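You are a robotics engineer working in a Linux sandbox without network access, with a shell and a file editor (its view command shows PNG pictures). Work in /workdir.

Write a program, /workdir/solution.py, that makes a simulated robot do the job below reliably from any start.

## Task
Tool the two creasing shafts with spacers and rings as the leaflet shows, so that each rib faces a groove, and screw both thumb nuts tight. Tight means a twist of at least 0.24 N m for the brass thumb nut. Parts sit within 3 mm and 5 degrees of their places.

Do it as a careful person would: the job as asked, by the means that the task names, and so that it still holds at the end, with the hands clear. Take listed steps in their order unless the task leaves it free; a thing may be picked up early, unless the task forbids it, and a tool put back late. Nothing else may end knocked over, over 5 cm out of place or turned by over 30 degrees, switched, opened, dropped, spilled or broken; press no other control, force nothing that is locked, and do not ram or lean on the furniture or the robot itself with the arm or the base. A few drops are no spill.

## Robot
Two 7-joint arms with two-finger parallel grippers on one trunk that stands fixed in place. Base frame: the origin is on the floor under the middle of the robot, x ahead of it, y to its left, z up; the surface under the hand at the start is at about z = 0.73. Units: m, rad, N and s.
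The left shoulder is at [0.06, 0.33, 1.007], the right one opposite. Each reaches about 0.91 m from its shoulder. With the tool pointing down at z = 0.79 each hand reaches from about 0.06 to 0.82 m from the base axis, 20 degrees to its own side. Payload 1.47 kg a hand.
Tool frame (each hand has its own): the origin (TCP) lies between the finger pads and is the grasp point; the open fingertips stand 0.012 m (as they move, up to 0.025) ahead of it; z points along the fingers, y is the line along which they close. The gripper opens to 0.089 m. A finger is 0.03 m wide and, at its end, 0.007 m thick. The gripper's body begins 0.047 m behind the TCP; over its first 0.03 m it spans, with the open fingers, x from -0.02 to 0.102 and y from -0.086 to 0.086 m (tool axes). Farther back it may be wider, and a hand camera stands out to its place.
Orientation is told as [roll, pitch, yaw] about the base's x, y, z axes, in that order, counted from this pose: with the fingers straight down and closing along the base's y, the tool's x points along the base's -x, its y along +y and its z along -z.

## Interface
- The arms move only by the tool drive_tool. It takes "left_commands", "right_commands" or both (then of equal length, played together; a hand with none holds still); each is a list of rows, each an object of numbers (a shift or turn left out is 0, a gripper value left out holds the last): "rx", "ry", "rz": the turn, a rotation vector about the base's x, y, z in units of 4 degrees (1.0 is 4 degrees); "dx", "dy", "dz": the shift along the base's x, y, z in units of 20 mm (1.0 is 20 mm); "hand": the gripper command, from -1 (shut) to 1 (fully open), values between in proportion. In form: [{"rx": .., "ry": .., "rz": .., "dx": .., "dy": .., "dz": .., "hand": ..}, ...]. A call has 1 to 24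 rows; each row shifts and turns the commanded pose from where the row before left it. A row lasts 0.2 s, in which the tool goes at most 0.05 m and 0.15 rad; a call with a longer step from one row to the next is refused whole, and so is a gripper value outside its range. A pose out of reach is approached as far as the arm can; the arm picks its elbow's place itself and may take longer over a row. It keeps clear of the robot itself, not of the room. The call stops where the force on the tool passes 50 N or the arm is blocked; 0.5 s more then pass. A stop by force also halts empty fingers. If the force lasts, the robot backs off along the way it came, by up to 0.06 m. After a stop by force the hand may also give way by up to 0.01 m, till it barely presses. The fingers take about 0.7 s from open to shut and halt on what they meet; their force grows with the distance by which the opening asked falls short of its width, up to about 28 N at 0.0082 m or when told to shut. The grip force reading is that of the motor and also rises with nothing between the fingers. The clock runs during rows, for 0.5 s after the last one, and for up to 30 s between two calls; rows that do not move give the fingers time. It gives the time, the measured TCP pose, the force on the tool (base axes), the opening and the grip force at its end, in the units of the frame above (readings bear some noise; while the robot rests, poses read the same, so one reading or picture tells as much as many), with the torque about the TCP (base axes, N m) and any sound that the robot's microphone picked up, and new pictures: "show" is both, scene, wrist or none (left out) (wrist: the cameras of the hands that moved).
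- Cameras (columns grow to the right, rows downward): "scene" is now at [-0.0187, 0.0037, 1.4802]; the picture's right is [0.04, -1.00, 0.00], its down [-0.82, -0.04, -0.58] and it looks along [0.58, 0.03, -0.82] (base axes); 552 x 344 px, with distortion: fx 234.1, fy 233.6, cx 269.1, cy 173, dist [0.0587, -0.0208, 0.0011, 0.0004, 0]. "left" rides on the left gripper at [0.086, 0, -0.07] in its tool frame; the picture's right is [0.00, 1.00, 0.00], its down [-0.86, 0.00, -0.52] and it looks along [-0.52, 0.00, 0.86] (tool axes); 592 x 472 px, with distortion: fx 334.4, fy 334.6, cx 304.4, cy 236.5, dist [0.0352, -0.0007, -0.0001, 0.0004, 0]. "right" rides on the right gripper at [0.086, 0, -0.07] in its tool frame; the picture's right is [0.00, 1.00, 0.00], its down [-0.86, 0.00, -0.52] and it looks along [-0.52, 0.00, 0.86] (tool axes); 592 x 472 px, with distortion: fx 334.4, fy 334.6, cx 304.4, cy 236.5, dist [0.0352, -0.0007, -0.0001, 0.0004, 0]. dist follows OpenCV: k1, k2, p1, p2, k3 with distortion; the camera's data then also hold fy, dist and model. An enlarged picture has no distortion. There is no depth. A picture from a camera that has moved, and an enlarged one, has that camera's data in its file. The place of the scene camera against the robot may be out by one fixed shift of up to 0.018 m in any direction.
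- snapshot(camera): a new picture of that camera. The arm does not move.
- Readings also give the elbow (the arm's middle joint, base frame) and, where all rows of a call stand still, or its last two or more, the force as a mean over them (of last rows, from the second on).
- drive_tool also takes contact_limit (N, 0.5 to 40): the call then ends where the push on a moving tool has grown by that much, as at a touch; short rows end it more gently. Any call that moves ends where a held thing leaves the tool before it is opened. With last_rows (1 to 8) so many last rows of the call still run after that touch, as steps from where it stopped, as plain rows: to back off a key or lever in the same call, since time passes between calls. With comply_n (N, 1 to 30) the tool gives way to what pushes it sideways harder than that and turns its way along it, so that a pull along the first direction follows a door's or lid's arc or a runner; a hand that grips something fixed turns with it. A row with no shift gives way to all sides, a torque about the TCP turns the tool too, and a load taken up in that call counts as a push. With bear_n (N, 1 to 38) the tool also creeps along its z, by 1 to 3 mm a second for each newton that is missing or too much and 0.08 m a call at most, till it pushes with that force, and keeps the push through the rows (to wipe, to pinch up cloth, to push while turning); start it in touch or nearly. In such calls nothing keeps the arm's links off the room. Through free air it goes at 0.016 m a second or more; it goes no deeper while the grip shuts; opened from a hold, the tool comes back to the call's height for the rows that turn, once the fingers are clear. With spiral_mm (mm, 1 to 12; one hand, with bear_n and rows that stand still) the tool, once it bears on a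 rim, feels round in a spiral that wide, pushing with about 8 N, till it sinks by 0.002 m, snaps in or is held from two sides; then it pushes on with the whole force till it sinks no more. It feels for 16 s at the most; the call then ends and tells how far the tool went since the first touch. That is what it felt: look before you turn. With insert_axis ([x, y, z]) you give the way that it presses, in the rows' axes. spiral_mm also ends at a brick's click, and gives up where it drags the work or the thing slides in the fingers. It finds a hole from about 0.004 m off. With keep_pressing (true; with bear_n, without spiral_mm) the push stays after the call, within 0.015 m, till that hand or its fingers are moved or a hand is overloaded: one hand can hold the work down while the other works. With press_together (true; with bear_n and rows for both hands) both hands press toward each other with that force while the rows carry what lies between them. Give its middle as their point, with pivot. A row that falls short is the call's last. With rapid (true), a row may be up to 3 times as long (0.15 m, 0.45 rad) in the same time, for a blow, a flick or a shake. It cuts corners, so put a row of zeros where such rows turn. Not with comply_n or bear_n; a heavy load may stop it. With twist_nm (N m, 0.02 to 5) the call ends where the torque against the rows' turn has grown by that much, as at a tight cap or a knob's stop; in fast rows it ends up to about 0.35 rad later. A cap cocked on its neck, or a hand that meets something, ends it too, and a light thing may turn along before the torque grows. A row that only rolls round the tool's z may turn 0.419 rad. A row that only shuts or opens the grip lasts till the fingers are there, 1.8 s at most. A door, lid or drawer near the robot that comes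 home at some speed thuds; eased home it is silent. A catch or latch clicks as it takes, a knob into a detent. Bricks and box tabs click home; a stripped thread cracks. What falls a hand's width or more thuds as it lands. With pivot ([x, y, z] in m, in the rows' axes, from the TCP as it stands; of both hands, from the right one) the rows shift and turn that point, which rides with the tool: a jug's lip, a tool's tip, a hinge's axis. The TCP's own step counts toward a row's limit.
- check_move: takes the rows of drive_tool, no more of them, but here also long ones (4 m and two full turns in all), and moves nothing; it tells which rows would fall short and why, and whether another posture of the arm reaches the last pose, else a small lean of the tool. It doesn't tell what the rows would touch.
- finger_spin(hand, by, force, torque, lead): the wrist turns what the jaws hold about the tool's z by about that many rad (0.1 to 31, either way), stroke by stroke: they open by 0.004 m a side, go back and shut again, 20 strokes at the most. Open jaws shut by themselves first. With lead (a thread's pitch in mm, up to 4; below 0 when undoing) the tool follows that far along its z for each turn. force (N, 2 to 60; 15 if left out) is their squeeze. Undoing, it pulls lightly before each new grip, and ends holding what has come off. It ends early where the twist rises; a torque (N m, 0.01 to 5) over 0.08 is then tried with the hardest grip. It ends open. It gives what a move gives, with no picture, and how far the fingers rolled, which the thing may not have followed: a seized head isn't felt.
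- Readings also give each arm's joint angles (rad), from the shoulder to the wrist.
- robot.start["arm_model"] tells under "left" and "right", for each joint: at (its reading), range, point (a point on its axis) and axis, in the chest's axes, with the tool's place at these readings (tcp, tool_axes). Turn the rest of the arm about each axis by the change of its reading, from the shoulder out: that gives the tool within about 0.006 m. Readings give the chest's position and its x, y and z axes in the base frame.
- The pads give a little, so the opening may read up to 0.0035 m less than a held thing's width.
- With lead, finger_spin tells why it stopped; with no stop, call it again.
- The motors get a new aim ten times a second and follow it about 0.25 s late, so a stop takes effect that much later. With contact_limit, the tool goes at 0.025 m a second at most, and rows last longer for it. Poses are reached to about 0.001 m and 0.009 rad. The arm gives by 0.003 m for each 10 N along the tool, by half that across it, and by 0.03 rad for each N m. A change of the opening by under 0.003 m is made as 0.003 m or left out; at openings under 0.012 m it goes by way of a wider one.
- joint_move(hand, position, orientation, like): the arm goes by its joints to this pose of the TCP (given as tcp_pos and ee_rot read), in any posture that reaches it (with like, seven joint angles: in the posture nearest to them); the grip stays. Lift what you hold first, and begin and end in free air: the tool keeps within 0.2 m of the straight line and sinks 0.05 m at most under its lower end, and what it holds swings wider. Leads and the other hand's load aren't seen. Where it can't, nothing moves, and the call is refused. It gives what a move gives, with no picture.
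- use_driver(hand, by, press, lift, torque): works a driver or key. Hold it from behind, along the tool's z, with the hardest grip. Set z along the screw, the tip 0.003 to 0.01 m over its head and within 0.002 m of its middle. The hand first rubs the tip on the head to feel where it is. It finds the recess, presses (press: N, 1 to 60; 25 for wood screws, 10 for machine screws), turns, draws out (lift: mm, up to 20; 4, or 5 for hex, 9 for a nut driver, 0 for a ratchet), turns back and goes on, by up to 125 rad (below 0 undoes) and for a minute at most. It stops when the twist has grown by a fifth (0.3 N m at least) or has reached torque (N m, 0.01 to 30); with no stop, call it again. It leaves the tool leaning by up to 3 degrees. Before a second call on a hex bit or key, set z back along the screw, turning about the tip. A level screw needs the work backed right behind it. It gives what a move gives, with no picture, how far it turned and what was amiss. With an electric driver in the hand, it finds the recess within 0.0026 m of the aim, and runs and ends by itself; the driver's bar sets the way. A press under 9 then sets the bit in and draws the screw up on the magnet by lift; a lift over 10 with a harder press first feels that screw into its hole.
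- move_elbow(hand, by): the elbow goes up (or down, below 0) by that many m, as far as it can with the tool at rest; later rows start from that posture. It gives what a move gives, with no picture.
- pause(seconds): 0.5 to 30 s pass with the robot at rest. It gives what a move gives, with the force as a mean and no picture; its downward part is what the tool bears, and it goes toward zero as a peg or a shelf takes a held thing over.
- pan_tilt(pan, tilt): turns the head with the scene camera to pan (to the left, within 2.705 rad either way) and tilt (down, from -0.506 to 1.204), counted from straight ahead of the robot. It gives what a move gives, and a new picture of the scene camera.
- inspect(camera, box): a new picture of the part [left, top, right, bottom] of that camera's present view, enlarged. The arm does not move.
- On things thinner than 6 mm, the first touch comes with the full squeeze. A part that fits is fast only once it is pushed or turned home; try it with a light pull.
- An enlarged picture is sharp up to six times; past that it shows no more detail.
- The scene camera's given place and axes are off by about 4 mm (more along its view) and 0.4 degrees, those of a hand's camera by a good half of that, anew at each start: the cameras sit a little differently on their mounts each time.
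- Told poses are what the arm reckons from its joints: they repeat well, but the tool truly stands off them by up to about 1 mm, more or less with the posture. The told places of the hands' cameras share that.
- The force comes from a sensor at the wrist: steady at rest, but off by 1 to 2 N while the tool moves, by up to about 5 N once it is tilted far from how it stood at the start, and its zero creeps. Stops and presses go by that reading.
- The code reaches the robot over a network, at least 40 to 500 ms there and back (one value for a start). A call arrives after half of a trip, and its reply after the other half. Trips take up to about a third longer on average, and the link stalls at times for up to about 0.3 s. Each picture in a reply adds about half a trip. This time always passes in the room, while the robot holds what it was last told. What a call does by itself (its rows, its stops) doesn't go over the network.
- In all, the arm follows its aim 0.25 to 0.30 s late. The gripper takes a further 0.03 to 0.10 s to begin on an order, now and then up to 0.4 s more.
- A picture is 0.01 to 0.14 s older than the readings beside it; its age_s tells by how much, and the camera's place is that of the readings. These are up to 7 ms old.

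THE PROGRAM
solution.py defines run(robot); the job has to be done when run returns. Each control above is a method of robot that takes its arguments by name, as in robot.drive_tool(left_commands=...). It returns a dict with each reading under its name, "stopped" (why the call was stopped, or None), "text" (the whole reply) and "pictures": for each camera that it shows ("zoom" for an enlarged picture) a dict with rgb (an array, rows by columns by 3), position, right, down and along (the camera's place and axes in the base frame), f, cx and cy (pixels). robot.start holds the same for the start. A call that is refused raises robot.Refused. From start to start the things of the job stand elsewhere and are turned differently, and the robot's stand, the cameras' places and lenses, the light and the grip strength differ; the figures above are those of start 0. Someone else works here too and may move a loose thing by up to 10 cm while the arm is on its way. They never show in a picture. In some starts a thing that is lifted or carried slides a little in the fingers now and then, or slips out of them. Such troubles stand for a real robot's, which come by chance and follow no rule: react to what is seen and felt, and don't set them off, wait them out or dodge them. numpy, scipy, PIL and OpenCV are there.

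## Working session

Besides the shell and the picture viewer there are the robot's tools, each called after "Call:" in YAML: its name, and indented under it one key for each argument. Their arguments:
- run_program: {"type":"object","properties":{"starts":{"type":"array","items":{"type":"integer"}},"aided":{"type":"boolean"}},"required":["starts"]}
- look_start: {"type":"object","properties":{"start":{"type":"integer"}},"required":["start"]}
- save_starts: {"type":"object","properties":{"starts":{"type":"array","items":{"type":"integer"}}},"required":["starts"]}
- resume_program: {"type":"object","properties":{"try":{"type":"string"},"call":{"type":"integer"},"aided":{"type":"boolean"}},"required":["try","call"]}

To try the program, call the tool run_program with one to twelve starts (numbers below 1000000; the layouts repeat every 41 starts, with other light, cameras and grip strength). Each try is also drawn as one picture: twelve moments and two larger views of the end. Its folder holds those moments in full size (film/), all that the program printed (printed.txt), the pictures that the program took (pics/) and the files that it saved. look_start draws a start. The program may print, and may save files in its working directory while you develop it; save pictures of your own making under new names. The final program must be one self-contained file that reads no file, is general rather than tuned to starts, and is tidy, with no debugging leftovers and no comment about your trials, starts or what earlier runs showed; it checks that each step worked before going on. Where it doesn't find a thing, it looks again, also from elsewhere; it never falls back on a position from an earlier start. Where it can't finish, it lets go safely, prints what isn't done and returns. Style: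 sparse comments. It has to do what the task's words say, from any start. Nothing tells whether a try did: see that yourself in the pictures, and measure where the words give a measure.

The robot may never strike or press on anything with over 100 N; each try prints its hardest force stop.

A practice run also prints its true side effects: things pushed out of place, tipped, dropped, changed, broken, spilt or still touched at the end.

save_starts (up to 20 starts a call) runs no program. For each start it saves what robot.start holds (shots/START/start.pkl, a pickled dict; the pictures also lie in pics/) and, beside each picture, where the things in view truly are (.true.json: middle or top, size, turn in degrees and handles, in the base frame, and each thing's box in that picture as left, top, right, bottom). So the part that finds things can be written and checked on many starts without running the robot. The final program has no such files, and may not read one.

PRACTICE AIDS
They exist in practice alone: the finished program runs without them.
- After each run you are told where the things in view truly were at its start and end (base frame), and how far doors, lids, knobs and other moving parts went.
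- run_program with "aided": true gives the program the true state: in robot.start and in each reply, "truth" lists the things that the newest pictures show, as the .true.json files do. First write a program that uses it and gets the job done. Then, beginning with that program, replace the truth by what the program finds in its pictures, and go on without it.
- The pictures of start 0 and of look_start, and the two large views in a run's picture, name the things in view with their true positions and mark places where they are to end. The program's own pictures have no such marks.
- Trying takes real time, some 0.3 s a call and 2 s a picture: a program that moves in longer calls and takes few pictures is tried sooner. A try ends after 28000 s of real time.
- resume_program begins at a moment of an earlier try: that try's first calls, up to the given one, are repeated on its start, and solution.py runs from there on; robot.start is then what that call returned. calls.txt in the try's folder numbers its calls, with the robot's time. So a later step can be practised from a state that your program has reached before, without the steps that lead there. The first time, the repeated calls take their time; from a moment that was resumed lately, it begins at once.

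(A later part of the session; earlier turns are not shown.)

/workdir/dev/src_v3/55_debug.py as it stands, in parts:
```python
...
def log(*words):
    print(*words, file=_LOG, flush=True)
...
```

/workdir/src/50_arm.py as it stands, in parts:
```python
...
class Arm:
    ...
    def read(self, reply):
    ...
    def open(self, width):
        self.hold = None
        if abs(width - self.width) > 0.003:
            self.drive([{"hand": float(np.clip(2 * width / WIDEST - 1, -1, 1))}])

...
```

```bash
cd /workdir && cat > dev/t12.py <<'E'
import re,sys,glob,ast
import numpy as np
rows=[]
for d in sorted(glob.glob('runs/%s_*'%sys.argv[1])):
    L=open(d+'/log.txt').read().split('\n')
    sq=False
    for i,l in enumerate(L):
        if l.startswith('square'): print('      ',l)
        if 'squeezed' in l: print('      ',l[:90]); sq=True
        m=re.match(r'  seated (rib|groove) ring (\S+) (\S+) \[(.*)\] (\S*) (\S+)',l)
        if m:
            y=L[i+1]
            t=ast.literal_eval(y[y.index('['):y.index(']')+1])
            t=[q for q in t if q[0]==m[1][:3]]
            tt=t[-1] if t else None
            print(d[5:],m[1],m[2],m[4],'meas',m[5],'true',tt, 'SQ' if sq else '')
            if tt and m[5]: rows.append((sq,tt[1],float(m[5])-tt[2]))
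            sq=False
r=np.array(rows)
for z in (0.775,0.819,0.853):
  for s in (0,1):
    k=r[(abs(r[:,1]-z)<.004)&(r[:,0]==s),2]
    if len(k): print(z,s,len(k),k.mean().round(2),k.std().round(2),abs(k).max())
E
python3 dev/t12.py 026
```

```text
026_start10 groove 0.97 -0.3 -0.8 -0.1 meas 0.3 true ('gro', 0.775, 0.2) 
026_start10 rib 0.99  0.8 -0.1  0.2 meas -1.9 true ('rib', 0.775, -1.8) 
       square right 1.05 0.54 4.9
         squeezed 0.0449 [ 0.  -0.1  0.1] [-0.03  0.04  0.01] [-0.1 -0.2 -0.3] [ 2.11 -1.23 -2.01
026_start10 rib 0.98  0.1 -0.3 -1.  meas 0.2 true ('rib', 0.775, 0.2) SQ
026_start10 groove 0.98 -0.3 -0.2 -0.2 meas 3.9 true ('gro', 0.819, 4.2) 
       square right 1.05 1.14 5.4
         squeezed 0.0449 [ 0.1  0.  -0.2] [-0.08 -0.03  0.  ] [-0.2 -0.  -0.2] [ 1.04  0.31 -0.89
026_start10 groove 0.99 0.1 0.1 0.  meas 3.8 true ('gro', 0.819, 4.2) SQ
       square left 1.05 0.37 5.5
         squeezed 0.0449 [-0.1  0.1  0.1] [ 0.01  0.05 -0.03] [-0.3  0.1  0.1] [ 1.41  0.56 -0.15
026_start10 groove 0.94  0.2  0.2 -0.6 meas 3.8 true ('gro', 0.819, 4.4) SQ
       square left 1.05 -0.41 5.5
         squeezed 0.0449 [-0.3 -0.1 -0.3] [0.08 0.   0.08] [-0.1 -0.7 -0.6] [ 0.08  0.62  0.48  2
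026_start10 groove 0.99 -0.3 -0.1 -0.1 meas 3.6 true ('gro', 0.819, 3.4) SQ
026_start10 rib 0.98  0.2 -0.5 -0.4 meas 2.2 true ('rib', 0.819, 1.4) 
026_start10 groove 0.97  0.2 -0.4 -0.4 meas 1.5 true ('gro', 0.853, 1.4) 
026_start10 rib 0.99 -0.1  0.1 -0.6 meas 3.3 true ('rib', 0.853, 2.4) 
026_start11 groove 0.95 -0.5  0.2  0.4 meas -1.2 true ('gro', 0.775, -0.9) 
       square right 1.05 -0.25 4.6
         squeezed 0.0445 [-2.3 -0.1  0. ] [ 0.24 -0.15  0.21] [0.  0.2 0.2] [ 1.07  0.82 -0.24  2
026_start11 groove 0.92 -1.2 -1.  -1.8 meas -0.1 true ('gro', 0.775, 2.1) SQ
026_start11 rib 0.99  0.1  0.1 -0.8 meas 0.3 true ('rib', 0.775, 0.1) 
026_start11 groove 0.97  0.  -0.4  0.1 meas 0.4 true ('gro', 0.819, 1.1) 
026_start11 rib 0.98  0.2 -0.8 -0.4 meas 1.7 true ('rib', 0.819, 2.1) 
026_start11 groove 0.97 -0.3 -0.5 -0.1 meas 2.2 true ('gro', 0.853, 2.1) 
026_start11 rib 0.97  0.6 -0.7 -0.6 meas 2.2 true ('rib', 0.853, 2.1) 
026_start17 groove 0.93 -0.4  0.4  0.7 meas -3.3 true ('gro', 0.775, -3.5) 
       square right 1.05 0.73 5.1
         squeezed 0.0448 [-0.9 -2.1  0.1] [-0.05  0.11  0.09] [ 0.  -0.2 -0.8] [ 2.28 -0.65 -2.09
026_start17 groove 0.91 -0.6  0.6  0.8 meas 0.2 true ('gro', 0.775, 0.5) SQ
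026_start17 rib 0.99 -0.  -0.2 -0.2 meas 5.9 true ('rib', 0.775, 6.5) 
       square left 1.05 -0.18 5.4
         squeezed 0.0451 [ 0.1  0.2 -0.2] [0.03 0.01 0.  ] [-0.7  0.5 -0.1] [ 0.7   0.72  0.12  2
026_start17 rib 0.82 -0.8 -0.3 -1.  meas 4.8 true ('rib', 0.775, 5.6) SQ
       square right 1.05 -1.0 5.4
         squeezed 0.0448 [0.4 0.1 0.2] [-0.02  0.11 -0.09] [-0.1  0.5 -0.3] [ 0.41  0.31  0.74  2
026_start17 rib 0.92 -0.8  0.5 -2.5 meas 3.7 true ('rib', 0.775, 3.6) SQ
026_start17 groove 0.95 -0.  -0.5  0.3 meas 2.9 true ('gro', 0.819, 2.6) 
026_start17 rib 0.98 -0.4  0.5 -1.3 meas -1.4 true ('rib', 0.819, -0.4) 
       square left 1.05 -0.19 5.4
         squeezed 0.0444 [ 0.  -2.5  0. ] [-0.01  0.04 -0.04] [ 0.2 -0.5 -0.2] [ 0.66  0.55  0.14
026_start17 rib 0.89 -0.7  0.9 -2.5 meas 1.0 true ('rib', 0.819, 0.6) SQ
026_start17 groove 0.97 -0.5  0.2 -0.1 meas 1.0 true ('gro', 0.853, 0.6) 
026_start17 rib 0.95 -0.9  0.3 -1.5 meas -0.7 true ('rib', 0.853, 0.6) 
       square left 0.0 -0.19 1.2
         squeezed 0.0444 [ 0.3 -0.2 -0.3] [-0.07  0.02  0.01] [-0.3  0.3 -0.1] [ 0.94  0.33  0.03
026_start17 rib 0.97 -0.3  0.3 -1.1 meas 0.3 true ('rib', 0.853, 1.6) SQ
026_start18 groove 0.94 -0.9 -1.6 -2.2 meas 4.7 true ('gro', 0.775, 4.8) 
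       square right 1.05 -0.04 5.0
         squeezed 0.0444 [ 0.2 -0.1  0. ] [-0.27  0.11 -0.14] [ 0.4 -0.4 -0.5] [ 0.8   0.75  0.08
026_start18 groove 0.94 -0.9 -1.8 -2.1 meas 2.1 true ('gro', 0.775, 2.8) SQ
026_start18 rib 0.92 -0.  -1.9 -3.  meas -5.8 true ('rib', 0.775, -5.2) 
       square right 1.05 0.21 4.6
         squeezed 0.0456 [-0.9 -1.2  0. ] [-0.21  0.14 -0.12] [-0.5 -0.3  0.1] [ 0.89  0.81 -0.5 
026_start18 rib 0.77 -1.3 -1.2 -5.3 meas -3.1 true ('rib', 0.775, -3.2) SQ
026_start18 rib 0.85 -0.6 -1.1 -4.6 meas -3.3 true ('rib', 0.775, -3.2) 
026_start18 rib 0.93  0.8 -0.4 -2.  meas -3.4 true ('rib', 0.775, -3.2) 
       square right 1.05 1.0 5.4
         squeezed 0.0444 [0.4 0.2 0.3] [-0.21  0.15  0.3 ] [-0.4  0.3 -0.3] [ 0.52  0.44 -0.32  2
026_start18 rib 0.92 -0.2 -0.4 -1.8 meas 0.4 true ('rib', 0.775, 0.8) SQ
026_start18 groove 0.96 -0.7 -1.3 -2.2 meas 4.8 true ('gro', 0.819, 4.8) 
       square right 1.05 0.75 5.1
         squeezed 0.0444 [ 0.   0.3 -0.1] [-0.15  0.16  0.3 ] [ 0.3 -0.3 -0.5] [ 2.2  -0.51 -1.71
026_start18 groove 0.93  0.6 -1.8 -2.4 meas 3.0 true ('gro', 0.819, 2.8) SQ
026_start18 rib 0.9 -0.2 -0.7 -0.5 meas -1.2 true ('rib', 0.819, -0.2) 
       square right 1.05 0.21 4.6
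         squeezed 0.0444 [ 0.3 -0.1  0.4] [-0.26  0.13 -0.19] [ 0.1 -0.1 -0.3] [ 0.93  0.62 -0.57
026_start18 rib 0.82 -0.8 -0.9 -2.7 meas -0.4 true ('rib', 0.819, -0.2) SQ
       square right 1.05 1.0 5.4
         squeezed 0.0444 [-0.1  0.2  0. ] [-0.16  0.17  0.28] [-0.   0.  -0.9] [ 0.6   0.32 -0.41
026_start18 rib 0.97  0.4 -1.  -2.3 meas 0.3 true ('rib', 0.819, 0.8) SQ
026_start18 groove 0.95  0.1 -0.1 -0.5 meas 0.1 true ('gro', 0.853, 0.4) 
026_start18 rib 0.98  0.7 -0.4 -0.5 meas 2.1 true ('rib', 0.853, 1.4) 
026_start22 groove 0.93 0.6 0.5 0.4 meas 2.3 true ('gro', 0.775, 1.8) 
026_start22 rib 0.93 -0.5  1.8 -3.9 meas 3.8 true ('rib', 0.775, 3.8) 
       square right 1.05 0.12 4.5
         squeezed 0.0444 [-0.2 -0.1  0.1] [-0.1  -0.07 -0.24] [-0.2  0.1 -0.3] [ 0.46  0.74  0.05
026_start22 rib 0.93 -0.1  1.  -3.9 meas 3.0 true ('rib', 0.775, 2.8) SQ
026_start22 groove 0.97 0.7 0.  0.3 meas 3.1 true ('gro', 0.819, 2.8) 
026_start22 rib 0.87  0.1  1.8 -3.9 meas -0.3 true ('rib', 0.819, -0.3) 
       square left 1.05 -0.21 4.5
         squeezed 0.0444 [-0.3  0.1  0. ] [ 0.    0.06 -0.09] [ 0.2 -0.7  0.3] [ 0.1   0.62  0.39
026_start22 rib 0.93 -0.8  0.3 -1.8 meas 0.1 true ('rib', 0.819, 0.7) SQ
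026_start22 groove 0.97 -0.7  0.3 -0.5 meas 1.6 true ('gro', 0.853, 1.7) 
026_start22 rib 0.89  1.3  2.2 -3.6 meas 0.6 true ('rib', 0.853, 0.7) 
026_start33 groove 0.78 -0.3  2.2 -3.6 meas 2.0 true ('gro', 0.775, 0.6) 
026_start33 rib 0.87  1.4  1.5 -5.6 meas -4.3 true ('rib', 0.775, -4.4) 
026_start33 rib 0.89  0.   1.5 -3.4 meas -4.8 true ('rib', 0.775, -4.4) 
       square left 1.05 -0.23 4.7
         squeezed 0.0444 [1.9 1.9 0.3] [-0.2  -0.09 -0.26] [ 0.5  0.3 -0.2] [-0.    0.75  0.25  2
026_start33 rib 0.94  0.7  0.8 -3.8 meas 1.7 true ('rib', 0.775, 2.6) SQ
026_start33 groove 0.97  0.6 -0.6  0.1 meas -0.1 true ('gro', 0.819, -0.5) 
       square right 1.05 0.4 4.7
         squeezed 0.0444 [-0.2  0.1 -0.1] [0.02 0.04 0.08] [-0.   0.1  0. ] [-0.32  0.89  0.71  2
026_start33 groove 0.98  0.5 -0.3  0.1 meas 0.0 true ('gro', 0.819, 0.5) SQ
026_start33 rib 0.98  0.7 -0.  -0.3 meas 0.2 true ('rib', 0.819, 0.5) 
026_start33 groove 0.99  0.4 -0.3 -0.1 meas 3.0 true ('gro', 0.853, 3.5) 
026_start33 rib 0.98  1.   0.1 -0.4 meas 1.2 true ('rib', 0.853, 1.5) 
026_start36 groove 0.95  0.6  1.  -1.8 meas 6.2 true ('gro', 0.775, 6.8) 
       square left 1.05 0.89 5.3
         squeezed 0.0448 [-0.8  2.4  0.5] [-0.05 -0.01 -0.03] [0.4 0.2 0.5] [ 1.53  1.   -0.89  1
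026_start36 groove 0.91  0.9  0.6 -2.  meas 4.4 true ('gro', 0.775, 4.8) SQ
       square right 1.05 -0.21 5.4
         squeezed 0.0445 [ 1.5 -2.5  0.1] [-0.01 -0.12  0.03] [ 0.5 -1.3  0.3] [ 0.88  0.8  -0.27
026_start36 groove 0.93 -0.7  1.7 -2.  meas 4.0 true ('gro', 0.775, 2.6) SQ
       square right 1.05 0.58 5.7
         squeezed 0.0445 [-1.9  1.8 -0.1] [ 0.17 -0.1   0.02] [-0.6  0.6  0. ] [-0.76  1.43  1.38
026_start36 groove 0.92 -0.3  1.  -2.5 meas 2.6 true ('gro', 0.775, 1.6) SQ
026_start36 rib 0.98  0.4 -0.8 -1.2 meas 3.8 true ('rib', 0.775, 2.6) 
       square right 1.05 -0.41 4.8
         squeezed 0.0445 [-0.5 -2.3  0.3] [ 0.05 -0.1   0.04] [ 0.3 -1.2  0.1] [ 1.47  0.91 -0.56
026_start36 rib 0.85  2.2 -0.6 -5.2 meas 2.0 true ('rib', 0.775, 2.6) SQ
026_start36 rib 1.0  0.9  0.5 -1.4 meas 2.7 true ('rib', 0.775, 2.6) 
026_start36 groove 0.88 -0.1  0.2 -0.2 meas 2.1 true ('gro', 0.819, 2.6) 
026_start36 rib 0.94  0.7  2.9 -4.  meas 1.7 true ('rib', 0.819, 1.6) 
026_start36 groove 0.97  0.3  0.2 -0.  meas 1.5 true ('gro', 0.853, 1.6) 
026_start36 rib 0.78  0.6  0.7 -2.2 meas 2.2 true ('rib', 0.853, 1.6) 
026_start39 groove 0.96 -0.1 -0.8  0.6 meas 0.9 true ('gro', 0.775, 0.8) 
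026_start39 rib 0.95 -0.2  0.7 -1.1 meas 5.4 true ('rib', 0.775, 4.8) 
       square left 1.05 0.83 5.2
         squeezed 0.0444 [-0.7  2.2  0.6] [-0.04  0.02 -0.06] [-0.1  0.4  0.2] [ 1.15  1.1  -0.84
026_start39 rib 0.9  0.4 -0.5  0.2 meas 2.5 true ('rib', 0.775, 1.8) SQ
026_start39 groove 0.99 -0.3 -0.4  0.4 meas 2.0 true ('gro', 0.819, 1.8) 
026_start39 rib 0.98 -0.3 -0.1 -0.4 meas 1.8 true ('rib', 0.819, 0.8) 
026_start39 groove 0.94  0.6 -0.7  0.3 meas 1.4 true ('gro', 0.853, 0.8) 
026_start39 rib 0.99 -0.4  0.2 -0.8 meas 2.5 true ('rib', 0.853, 1.8) 
0.775 0 20 0.08 0.52 1.4
0.775 1 15 -0.19 0.84 2.2
0.819 0 16 -0.07 0.56 1.0
0.819 1 9 -0.22 0.37 0.6000000000000005
0.853 0 16 0.09 0.54 1.2999999999999998
0.853 1 1 -1.3 0.0 1.3
```

```bash
cd /workdir && cat src/30_parts.py
```

```text
class Kind:
    """A kind of part: radius is that of its top face, width what the fingers span, discs its (radius, top, bottom)."""

    def __init__(self, name, radius, bore, height, width, hue=None, faint=0.3, discs=None):
        self.name, self.radius, self.bore, self.height, self.width = name, radius, bore, height, width
        self.hue, self.faint = hue, faint
        self.discs = discs or [(radius, 0, -height)]
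        self.keyed = hue is None

    def resting(self, lean):
        """Height of the part's middle when it touches the table at a lean."""
        return 0.48 * self.width * abs(np.sin(lean)) + 0.5 * self.height * abs(np.cos(lean))


# A part's frame lies in the middle of its top face; a ring's mark and flat face its -y.
# Only the nut has an underside of its own, a hub.
HUB = 0.0122
RED = Kind("red spacer", 0.01685, 0.01045, 0.012, 0.035, np.radians(-13), 0.45)
GREEN = Kind("green spacer", 0.01685, 0.01045, 0.030, 0.035, np.radians(-147))
BLUE = Kind("blue spacer", 0.01685, 0.01045, 0.020, 0.035, np.radians(147))
NUT = Kind("thumb nut", 0.0173, 0.0053, 0.016, 0.036, np.radians(-70), discs=[(0.0175, 0, -0.011), (HUB, -0.011, -0.016)])
RIB = Kind("rib ring", 0.0226, 0.01035, 0.014, 0.048, discs=[(0.0227, 0, -0.014), (0.0245, -0.005, -0.009)])
GROOVE = Kind("groove ring", 0.0226, 0.01035, 0.014, 0.048, discs=[(0.0227, 0, -0.005), (0.0227, -0.009, -0.014)])
KINDS = (RED, GREEN, BLUE, NUT, RIB, GROOVE)


class Part:
    def __init__(self, kind, pose, marked=False, support=1.0, colour=1.0):
        self.kind, self.pose, self.marked = kind, pose, marked
        self.support, self.merit = support, support * colour
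        self.axis, self.middle, self.foot = pose.R[:, 2], pose([0, 0, -kind.height / 2]), pose([0, 0, -kind.height])
        self.flat = abs(self.axis[2]) > 0.945
        self.upright = self.axis[2] > 0.945

    def distance(self, point):
        return float(np.linalg.norm((self.middle - point)[:2]))

    def turn_from(self, other):
        """The turn about the upright from another sight of the part; infinite if that showed another pose."""
        agree = self.axis @ other.axis
        if (agree if self.kind is NUT else abs(agree)) < 0.93 or (self.flat, self.marked) != (other.flat, other.marked):
            return np.inf
        if self.flat:
            return wrap(self.pose.yaw - other.pose.yaw) * self.marked
        return wrap(2 * (heading(self.axis) - heading(other.axis))) / 2


def likeness(kind, rgb, cast):
    """How well colours suit a kind's top face; cast is the chroma of the mat in that camera."""
    c = chroma(rgb) - cast
    if kind.keyed:
        dusk = 4 / (rgb[..., 1] + 4)
        return ramp(np.hypot(c[..., 0] - 0.08, c[..., 1] - 0.07 - dusk) - 0.7 * dusk, 0.12, 0.06)
    off = np.abs(wrap(np.arctan2(c[..., 1], c[..., 0]) - kind.hue))
    return ramp(np.linalg.norm(c, axis=-1), kind.faint - 0.05, kind.faint + 0.15) * ramp(off, 0.62, 0.4)


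def mat_likeness(rgb, cast):
    return ramp(np.linalg.norm(chroma(rgb) - cast, axis=-1), 0.13, 0.07)


def part_shape(kind, marked=False, on_shaft=False):
    def shape(eye):
        near, r, low = heading(eye), kind.radius, -kind.height
        pieces = [arc(r, 0, near + np.pi, 1.15, 22)]
        if kind.keyed:
            pieces.append(arc(0.023, -0.0006, near, np.pi - 1.2, 34))
            pieces.append(arc(0.0253, -0.007, near, 1.5, 26) if kind is RIB else arc(0.023, low + 0.0006, near, 1.3, 22))
            pieces.append(arc(kind.bore, 0, np.pi / 2, 2.3, 26) if marked else arc(kind.bore, 0, count=30))
            if marked:
                pieces.append(segment((-0.005, -0.008, 0), (0.005, -0.008, 0), 8))
                pieces += [segment((x, -0.0097, 0), (x, -0.0212, 0), 14) for x in (-0.0016, 0.0016)]
                pieces += [segment((-0.0016, y, 0), (0.0016, y, 0), 2, 0.3) for y in (-0.0097, -0.0212)]
        elif kind is NUT:
            pieces += [arc(0.0178, -0.0008, near, np.pi - 1.2, 30), arc(0.0178, -0.0108, near, 1.3, 20),
                       arc(kind.bore, 0, count=24)]
        else:
            pieces += [arc(r, 0, near, np.pi - 1.2, 34), arc(r, low + 0.0004, near, 1.35, 24),
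                       arc(kind.bore, 0, count=30), flanks(r, low, 0, eye, int(kind.height / 0.003))]
        outline = np.vstack(pieces)
        if on_shaft:
            behind = outline[:, :2] @ toward(near)[:2] < 0
            outline = outline[~(behind & (np.abs(outline[:, :2] @ toward(near + np.pi / 2)[:2]) < 0.0115))]
        return outline
    return shape


def covered(kind, points, eye):
    """Whether the ways from points to an eye pass through the part."""
    path = points + np.linspace(0.001, 0.05, 33)[:, None, None] * unit(eye - points)
    r, z = np.hypot(path[..., 0], path[..., 1]), path[..., 2]
    within = [(r < radius - 0.0003) & (z < high - 0.0002) & (z > low + 0.0002) for radius, high, low in kind.discs]
    return np.any(np.any(within, axis=0) & (r > kind.bore + 0.0003), axis=0)


def solid_shape(kind):
    """Outline of a part as seen from any side."""
    def shape(eye):
        pieces = [arc(kind.bore, z, count=int(kind.bore / 0.0007)) for z in (0, -kind.height)]
        for radius, high, low in kind.discs:
            pieces += [arc(radius, high, count=36), arc(radius, low, count=36)]
            pieces.append(flanks(radius, low, high, eye, int((high - low) / 0.0025) + 1))
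        outline = np.vstack(pieces)
        return outline[~covered(kind, outline[:, :3], eye)]
    return shape


def face_points(kind, middle=0.0, half=np.pi):
    inner, outer = kind.bore + 0.002, kind.radius - 0.0022
    return np.vstack([arc(r, 0, middle, half, 24)[:, :3] for r in np.linspace(inner, outer, 3)])


def colour_merit(view, cast, kind, pose, half=np.pi):
    near = heading(pose.inverse()(view.camera.p))
    face = view.colours(pose(face_points(kind, near, half)))
    merit = float(likeness(kind, face, cast).mean())
    if kind.keyed:
        rib = view.colours(pose(arc(0.0243, -0.0052, near, 1.1, 20)[:, :3]))
        yellow = float(likeness(NUT, rib, cast).mean())
        if kind is RIB:
            return min(0.3 + merit, 1.0, 1.4 * yellow)
        around = view.colours(pose(arc(0.031, -0.002, near + np.pi, 2.0, 24)[:, :3]))
        dark = max(ramp(np.median(face) / (np.percentile(around, 70) + 1), 1.05, 0.8), ramp(np.median(face), 70, 45))
        merit = min(0.3 + merit, 1.0) * (1 - yellow) * float(dark)
    return merit


def find_mark(view, kind, pose, within):
    """The pose turned by at most an angle so that the ring's mark faces -y, or None."""
    angles = np.radians(np.arange(0, 360, 2.0))
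    spokes = np.array([toward(a) for a in angles])[:, None] * np.linspace(0.012, 0.0195, 6)[:, None]
    rgb = view.colours(pose(spokes))
    signal = np.median(chroma(rgb)[..., 0] if kind is RIB else np.log(rgb.mean(2) + 20), axis=1)
    bump = np.minimum(signal - np.roll(signal, 9), signal - np.roll(signal, -9))
    bump = (np.roll(bump, 1) + bump + np.roll(bump, -1)) / 3 * (np.abs(wrap(angles + np.pi / 2)) <= within)
    if bump.max() < 0.12:
        return None
    near = np.maximum(bump - 0.5 * bump.max(), 0) * (np.cos(angles - angles[bump.argmax()]) > 0.95)
    return pose.nudged([0, 0, 0, 0, 0, np.angle(np.sum(near * np.exp(1j * angles))) + np.pi / 2])


def refine(view, cast, kind, pose, spread, on_shaft=False):
    pose, support = fit([view], part_shape(kind, False, on_shaft), pose, spread, (0.0016, 0.001, 0.0006))
    in_view = not on_shaft or pose.inverse()(view.camera.p)[1] < 0
    marked = find_mark(view, kind, pose, 0.25 if on_shaft else np.pi) if kind.keyed and in_view else None
    if marked:
        pose, support = fit([view], part_shape(kind, True, on_shaft), marked, np.r_[spread[:5], 0.05], (0.0008, 0.0005))
    colour = colour_merit(view, cast, kind, pose, 1.4 if on_shaft else np.pi)
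    return Part(kind, pose, marked is not None, support, colour)


def measure_lying(view, cast, kind, point):
    """A part near a point of the table, lying flat or propped on the mat's edge."""
    pose, shape = upright(point), part_shape(kind)
    shifts = span(0.005, 0.001)
    flat = best_pose(view, shape, pose, lattice(shifts, shifts, [0], [0], [0], [0]), 0.0006)
    part = refine(view, cast, kind, flat, [0.002, 0.002, 0.001, 0.01, 0.01, 0])
    if part.support < 0.8:
        leans = span(0.27, 0.09)
        propped = best_pose(view, shape, pose, lattice(shifts, shifts, [-0.001], leans, leans, [0]), 0.0006)
        other = refine(view, cast, kind, propped, [0.002, 0.002, 0.001, 0.08, 0.08, 0])
        if other.support > part.support + 0.08:
            part = other
    if kind is NUT:
        hub_up = pose.nudged([0, 0, -NUT.height, 0, np.pi, 0])
        hub_up = best_pose(view, solid_shape(NUT), hub_up, lattice(shifts, shifts, [0], [0], [0], [0]), 0.0006)
        other = settled(view, cast, NUT, hub_up, 0.001, 0.01)
        if fit([view], lambda eye: arc(HUB, -NUT.height), other.pose, [0.0002] * 3 + [0] * 3, [0.0006])[1] > 0.7:
            part = other
    return part


def paint(kind, rgb, cast, ground):
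    """How well colours suit a kind from any side; ground is the brightness of what it lies on."""
    light = rgb.max(axis=-1) / (ground + 1)
    if kind is GROOVE:
        return ramp(light, 0.7, 0.5)
    return likeness(NUT if kind is RIB else kind, rgb, cast) * ramp(light, 0.15, 0.3)


def settled(view, cast, kind, pose, shift, lean):
    """The part near a pose, fitted as a solid; its colour has to fill its outline and end there."""
    shape = solid_shape(kind)
    pose, support = fit([view], shape, pose, [shift] * 3 + [lean, lean, 0], (0.003, 0.002, 0.0012, 0.0007))
    eye, pixel = pose.inverse()(view.camera.p), 0.001 * view.scale(pose.p)
    rim = view.project(pose(shape(eye)[:, :3]))
    middle, (top, foot) = rim.mean(axis=0), view.project(pose([[0, 0, 0], [0, 0, -kind.height]]))
    sides = np.array([toward(heading(top - foot) + k * np.pi / 2)[:2] for k in range(4)])
    reach = ((rim - middle) @ sides.T).max(axis=0)
    across = np.linspace(-0.6, 0.6, 7)[:, None, None] * np.roll(sides * reach[:, None], 1, axis=0)
    edge, around = (view.sample(middle + sides * (reach[:, None] + out * pixel) + across) for out in (-2, 3))
    ground = np.percentile(around.max(axis=-1), 70)
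    inner = view.sample(middle + np.vstack([0.5 * (rim - middle), 0.75 * (rim - middle)]))
    share = paint(kind, inner, cast, ground).mean()
    if kind is RIB:
        rib = view.colours(pose(arc(0.0243, -0.007, heading(eye), 1.1, 20)[:, :3]))
        share = paint(kind, rib, cast, ground).mean() * ramp(share, 0.7, 0.5)
    alike = ramp(np.linalg.norm(np.log((edge + 10) / (around + 10)), axis=-1), 0.7, 0.35)
    spill = np.sort((alike * paint(kind, around, cast, ground)).mean(axis=0))[-2:].mean()
    return Part(kind, pose, False, support, float(ramp(share, 0.25, 0.65) * ramp(spill, 0.8, 0.1)))


def measure_stray(view, cast, kind, point, floor):
    """A part in any pose on a floor, near the line of sight to a point."""
    def resting(middle, axes):
        ray = middle - view.camera.p
        middle = middle + ray * (floor + kind.resting(np.arccos(axes[2, 2])) - middle[2]) / ray[2]
        return Pose(middle + axes[:, 2] * kind.height / 2, axes)

    def best_of(leans, azimuths):
        trials = []
        for lean, azimuth in np.radians(lattice(leans, azimuths)):
            pose = resting(point, turn([0, 0, azimuth]) @ turn([0, lean, 0]))
            scores = edge_scores(view, solid_shape(kind), pose, np.c_[shifts @ pose.R, 0 * shifts], 0.0007)
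            trials.append((scores.max(), Pose(shifts[scores.argmax()]) * pose))
        trials.sort(key=lambda trial: -trial[0])
        part = max((settled(view, cast, kind, pose, 0.002, 0.1) for _, pose in trials[:4]), key=lambda p: p.merit)
        return settled(view, cast, kind, resting(part.middle, part.pose.R), 0.0005, 0.05)

    shifts = lattice(span(0.009, 0.0015), span(0.009, 0.0015), [0])
    sides = 2 if kind is NUT else 1
    on_rim = best_of([90], np.arange(0, 180 * sides, 7.5))
    leaning = best_of([28, 48, 68, 112, 132, 152][:3 * sides], np.arange(0, 360, 24))
    lying = measure_lying(view, cast, kind, resting(leaning.middle, np.eye(3)).p)
    return max((on_rim, lying, leaning), key=lambda p: p.merit - 0.15 * (p is leaning))


def spot_strays(view, cast, kind, middle, half):
    """Points near the table at which something has the colour and the size of a kind."""
    plan = Plan(view, middle, np.add(half, 0.045), middle[2] + 0.45 * kind.width, 0.002)
    r = np.hypot(*plan.offsets(0.04)) / kind.width
    ground = cv2.medianBlur(np.uint8(plan.rgb.max(axis=2)), 51).astype(float)
    like = paint(kind, plan.rgb, cast, ground) * plan.seen * (4 if kind is RIB else 1)
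    edges = plan.mean_over(np.linalg.norm(edge_field(plan.rgb, 0.8), axis=2), r < 0.65)
    score = edges * (plan.mean_over(like, r < 0.45) - 0.6 * plan.mean_over(like, np.abs(r - 0.8) < 0.06))
    return [point for _, point in plan.peaks(score, 0.05, 0.016) if np.all(np.abs(point[:2] - middle[:2]) <= half)]


def measure_held(view, cast, kind, pose):
    """A part near a pose whose y lies along the grip: it may have slid and swung between the pads."""
    shape = part_shape(kind)
    near = best_pose(view, shape, pose, lattice(span(0.003, 0.0005), span(0.001, 0.0005), [0], [0], [0], [0]), 0.0004)
    part = refine(view, cast, kind, near, [0.001, 0.001, 0.0004, 0.003, 0.005, 0])
    if part.support < 0.75:
        steps = lattice(span(0.014, 0.001), [0], span(0.009, 0.001), [0], span(0.42, 0.06), [0])
        other = refine(view, cast, kind, best_pose(view, shape, pose, steps, 0.0006), [0.002, 0.001, 0.002, 0.005, 0.06, 0])
        if other.support > part.support + 0.08:
            return other
    return part


def measure_seated(view, cast, kind, pose):
    """A part on a shaft, near the height of a pose."""
    steps = lattice(span(0.0015, 0.0005), span(0.0015, 0.0005), span(0.006, 0.001), [0], [0], [0])
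    near = best_pose(view, part_shape(kind, on_shaft=True), pose, steps, 0.0005)
    return refine(view, cast, kind, near, [0.0005, 0.0005, 0.002, 0, 0, 0], on_shaft=True)


def find_parts(view, cast, middle, half, hidden):
    """Parts that lie on the level of the middle, within half of it and not at hidden places."""
    parts = []
    for kind in KINDS:
        plan = Plan(view, middle, np.add(half, 0.04), middle[2] + kind.height, 0.0015)
        dx, dy = plan.offsets(0.036)
        r = np.hypot(dx, dy)
        like = likeness(kind, plan.rgb, cast) * plan.seen
        score = plan.mean_over(like, (r > kind.bore + 0.001) & (r < kind.radius - 0.001))
        score -= (0.3 if kind.keyed else 0.7) * plan.mean_over(like, np.abs(r - kind.radius - 0.008) < 0.003)
        field = edge_field(plan.rgb, 0.8)
        rims = (np.abs(r - kind.radius) < 0.001) | (np.abs(r - kind.bore) < 0.001)
        double = 2 * np.arctan2(dx, dy)
        for channel, wave in enumerate((np.cos(double), np.sin(double))):
            score += 0.6 * plan.mean_over(field[..., channel], rims * wave)
        points = [point for _, point in plan.peaks(score, 0.75 if kind.keyed else 0.55, 0.02)
                  if np.all(np.abs(point[:2] - middle[:2]) <= half)
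                  and view.inside(view.project(point + arc(kind.radius, 0, count=8)[:, :3])).all()
                  and not hidden(point - [0, 0, kind.height])
                  and colour_merit(view, cast, kind, upright(point)) > 0.25]
        parts += [measure_lying(view, cast, kind, point) for point in points[:8]]
    return parts


def distinct(parts):
    kept = []
    for part in sorted(parts, key=lambda p: -p.merit):
        if all(other.distance(part.middle) > 0.027 for other in kept):
            kept.append(part)
    return kept


def mat_cast(view, middle, half):
    plan = Plan(view, middle, half, middle[2], 0.006)
    values = chroma(plan.rgb[plan.seen])
    cast = np.median(values, axis=0)
    for radius in (0.15, 0.08, 0.05):
        close = np.linalg.norm(values - cast, axis=1) < radius
        cast = np.median(values[close], axis=0) if close.any() else cast
    return cast
```

```bash
cd /workdir && for d in runs/024_*; do echo "== $d"; grep -E "tighten|turned|strokes|grip " $d/log.txt | awk '/strokes/{print; next} /tighten/{printf "%s ", $2; t=1; next} /grip/{g=$NF; next} /turned/{ if(t){print "| w=" g, $0; t=0} }' ; done
```

```text
== runs/024_start11
strokes left 0.0 2.18 5.4
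0.451 | w=0.0353   turned 38.8 0.0 0.451 [-0.1  0.   0.2] 819.5
strokes left 0.0 2.28 5.4
0.1 0.129 0.25 0.33 | w=0.0357   turned 38.8 0.0 0.33 [-0.5 -0.4  0.2] 1038.7
== runs/024_start14
strokes left 0.0 2.02 5.4
0.07 0.07 0.139 0.15 0.11 0.07 0.039 0.039 0.029 0.169 0.189 0.28 0.34 | w=0.0355   turned 38.8 0.0 0.34 [-0.3 -0.4  0.2] 870.3
strokes right 0.0 3.38 5.4
0.18 0.2 0.24 0.29 0.28 0.34 | w=0.0355   turned 38.8 0.0 0.34 [0.1 0.  0.6] 1088.1
== runs/024_start20
strokes right 0.12 1.67 2.4
0.08 0.17 0.3 0.3 0.29 0.27 0.27 0.26 0.26 0.25 0.23 0.2 0.2 0.19 0.17 0.15 0.15 0.08 0.08 0.05 0.03 0.2 0.31 0.42 | w=0.036   turned 38.3 0.0 0.42 [-0.4 -0.5  0.5] 964.2
strokes left 0.0 2.37 5.4
0.06 0.14 0.23 0.44 | w=0.0355   turned 37.8 0.0 0.44 [-0.6  0.   2.4] 1168.7
== runs/024_start26
strokes right 0.0 3.34 5.4
0.21 0.2 0.41 | w=0.0355   turned 38.8 0.0 0.41 [ 0.  -0.2  0.1] 886.0
strokes left 0.0 2.21 5.4
0.22 0.31 0.41 | w=0.0355   turned 37.7 0.0 0.41 [ 0.3 -0.3  0.5] 1087.9
== runs/024_start29
strokes left 0.0 1.88 5.4
0.039 0.039 -0.031 -0.001 0.019 0.02 0.029 0.029 0.019 0.03 0.019 0.029 0.019 0.02 0.02 0.03 0.039 0.029 0.02 0.029 0.019 0.02 0.04 0.03 0.04 0.03 -0.01 0.039 -0.0 -0.01 | w=0.0356   turned 37.8 0.0 -0.01 [-1.1  1.1  4. ] 846.7
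0.1 0.101 0.031 0.031 0.021 0.001 0.101 0.121 0.181 0.261 0.321 | w=0.0356   turned 38.8 0.0 0.321 [-0.4  0.5 -0.2] 868.9
strokes right 0.0 3.15 5.4
0.06 0.16 0.18 0.19 0.16 0.16 0.16 0.14 0.13 0.11 0.1 0.08 0.02 0.01 | w=0.0359   turned 37.8 0.0 0.01 [-0.7  0.8  2.9] 1090.4
0.08 0.09 0.17 0.15 0.15 0.11 0.12 0.1 0.09 0.02 0.02 0.0 0.01 0.15 0.2 0.24 0.32 | w=0.0359   turned 38.8 0.0 0.32 [-0.1 -0.1  0.3] 1116.6
== runs/024_start31
strokes left 0.0 2.02 5.4
0.09 | w=0.0356   turned 37.8 0.0 0.09 [-0.6 -0.1  0. ] 979.7
0.151 0.16 0.29 0.26 0.25 0.2 0.23 0.23 0.21 0.2 0.18 0.17 0.1 0.11 0.07 0.09 0.2 0.26 0.38 | w=0.036   turned 38.8 0.0 0.38 [-0.4 -0.2 -0.2] 1011.0
strokes right 0.0 3.13 5.4
0.15 0.24 0.31 0.36 | w=0.036   turned 38.8 0.0 0.36 [ 0.1 -0.5  0.1] 1248.9
== runs/024_start33
strokes left 0.0 2.16 5.4
0.05 0.081 0.111 0.11 0.09 0.09 0.07 0.09 0.06 0.05 0.03 0.03 0.01 0.02 0.13 0.17 0.17 0.2 | w=0.036   turned 37.8 0.0 0.2 [-0.2 -0.1  0.4] 946.1
0.08 0.05 0.03 0.01 0.02 -0.02 0.03 -0.01 0.03 0.03 0.03 0.029 0.029 0.02 0.029 0.03 0.019 0.03 0.02 0.029 0.01 0.029 0.01 0.019 0.039 0.029 0.04 0.019 0.04 0.04 0.04 0.04 0.04 0.05 0.03 0.04 0.049 0.05 0.04 0.068 0.06 0.068 0.078 0.077 0.108 0.147 | w=0.0357   turned 38.8 0.0 0.147 [-3.4  1.   0.5] 1010.6
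0.11 0.09 0.21 0.2 0.16 0.19 0.16 0.179 0.16 0.12 0.14 0.12 0.12 0.08 0.1 0.07 0.07 0.039 0.04 0.03 0.029 0.03 0.17 0.22 0.22 0.32 0.4 | w=0.036   turned 39.8 0.0 0.4 [ 0.2 -0.3 -0.4] 1049.4
strokes right 0.0 3.41 5.4
0.241 0.281 0.281 0.281 0.271 0.261 0.241 0.221 0.231 0.231 0.211 0.201 0.191 0.161 0.182 0.112 0.131 0.141 0.131 0.121 0.091 0.101 0.061 0.071 0.041 0.041 0.021 0.031 0.021 0.191 0.241 0.291 0.328 | w=0.0357   turned 38.8 0.0 0.328 [1.1 2.4 0.3] 1330.6
== runs/024_start35
strokes left 0.0 2.12 5.4
0.121 0.18 0.25 0.27 0.27 0.26 0.251 0.231 0.221 0.211 0.191 0.161 0.161 0.14 | w=0.0361   turned 37.8 0.0 0.14 [-0.3  0.5  3.2] 912.1
0.16 0.22 0.26 0.23 0.22 0.19 0.2 0.19 0.17 0.15 0.13 0.13 0.13 0.049 0.04 0.03 0.15 0.26 0.27 0.4 | w=0.0361   turned 38.8 0.0 0.4 [-0.6 -0.2  0. ] 942.4
strokes right 0.0 3.08 5.4
0.139 0.239 0.329 | w=0.0356   turned 37.7 0.0 0.329 [ 0.3  0.5 -0.1] 1154.1
== runs/024_start5
strokes left 0.0 1.98 5.4
0.08 0.1 0.16 0.16 0.17 0.15 0.13 0.14 0.11 0.12 0.09 0.08 0.02 0.03 0.02 0.01 | w=0.036   turned 37.8 0.0 0.01 [ 0.4  0.2 -0.1] 802.8
0.05 0.13 0.1 0.1 0.08 0.05 0.05 0.05 0.04 0.02 0.17 0.21 0.25 0.31 0.37 | w=0.036   turned 38.8 0.0 0.37 [-0.7 -1.1  0. ] 825.2
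strokes right 0.0 3.19 5.4
0.19 0.2 0.19 0.291 0.29 0.26 0.17 0.132 0.061 0.08 0.08 0.059 0.079 0.079 0.109 0.061 0.09 0.109 0.099 0.089 0.112 0.119 0.142 0.109 0.14 0.122 0.111 0.119 0.1 0.11 0.112 0.161 0.13 0.1 0.161 0.139 0.152 0.109 0.162 0.169 0.172 0.121 0.159 0.161 0.181 0.179 | w=0.0356   turned 38.8 0.0 0.179 [-1.4 -0.6  1.7] 1078.6
== runs/024_start8
strokes right 0.0 3.16 5.4
0.06 0.12 0.12 0.25 0.28 0.28 0.28 0.25 0.24 0.22 0.21 0.2 0.18 0.16 0.15 0.08 0.08 0.08 0.07 0.07 0.25 0.32 0.39 | w=0.0358   turned 38.8 0.0 0.39 [-0.1 -0.5  0.3] 780.0
strokes left 0.0 2.23 5.4
0.07 0.12 0.07 0.07 0.06 0.06 0.1 0.13 0.26 0.34 | w=0.0355   turned 37.7 0.0 0.34 [ 0.1 -0.1  0.1] 973.2
```

```bash
cd /workdir && cat runs/024_start33/printed.txt | head -30; tail -5 runs/024_start33/calls.txt | cut -c1-300; ls runs | tail -20
```

```text
Both shafts are tooled and both nuts are tight.
712 1333.7 s drive_tool
713 1334.1 s inspect
714 1335.6 s drive_tool
715 1340.7 s drive_tool
716 1342.8 s joint_move
024_start29
024_start31
024_start33
024_start35
024_start5
024_start8
025_start14
025_start29
025_start33
025_start8
026_start10
026_start11
026_start17
026_start18
026_start22
026_start33
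026_start36
026_start39
027_start11
028_start11
```

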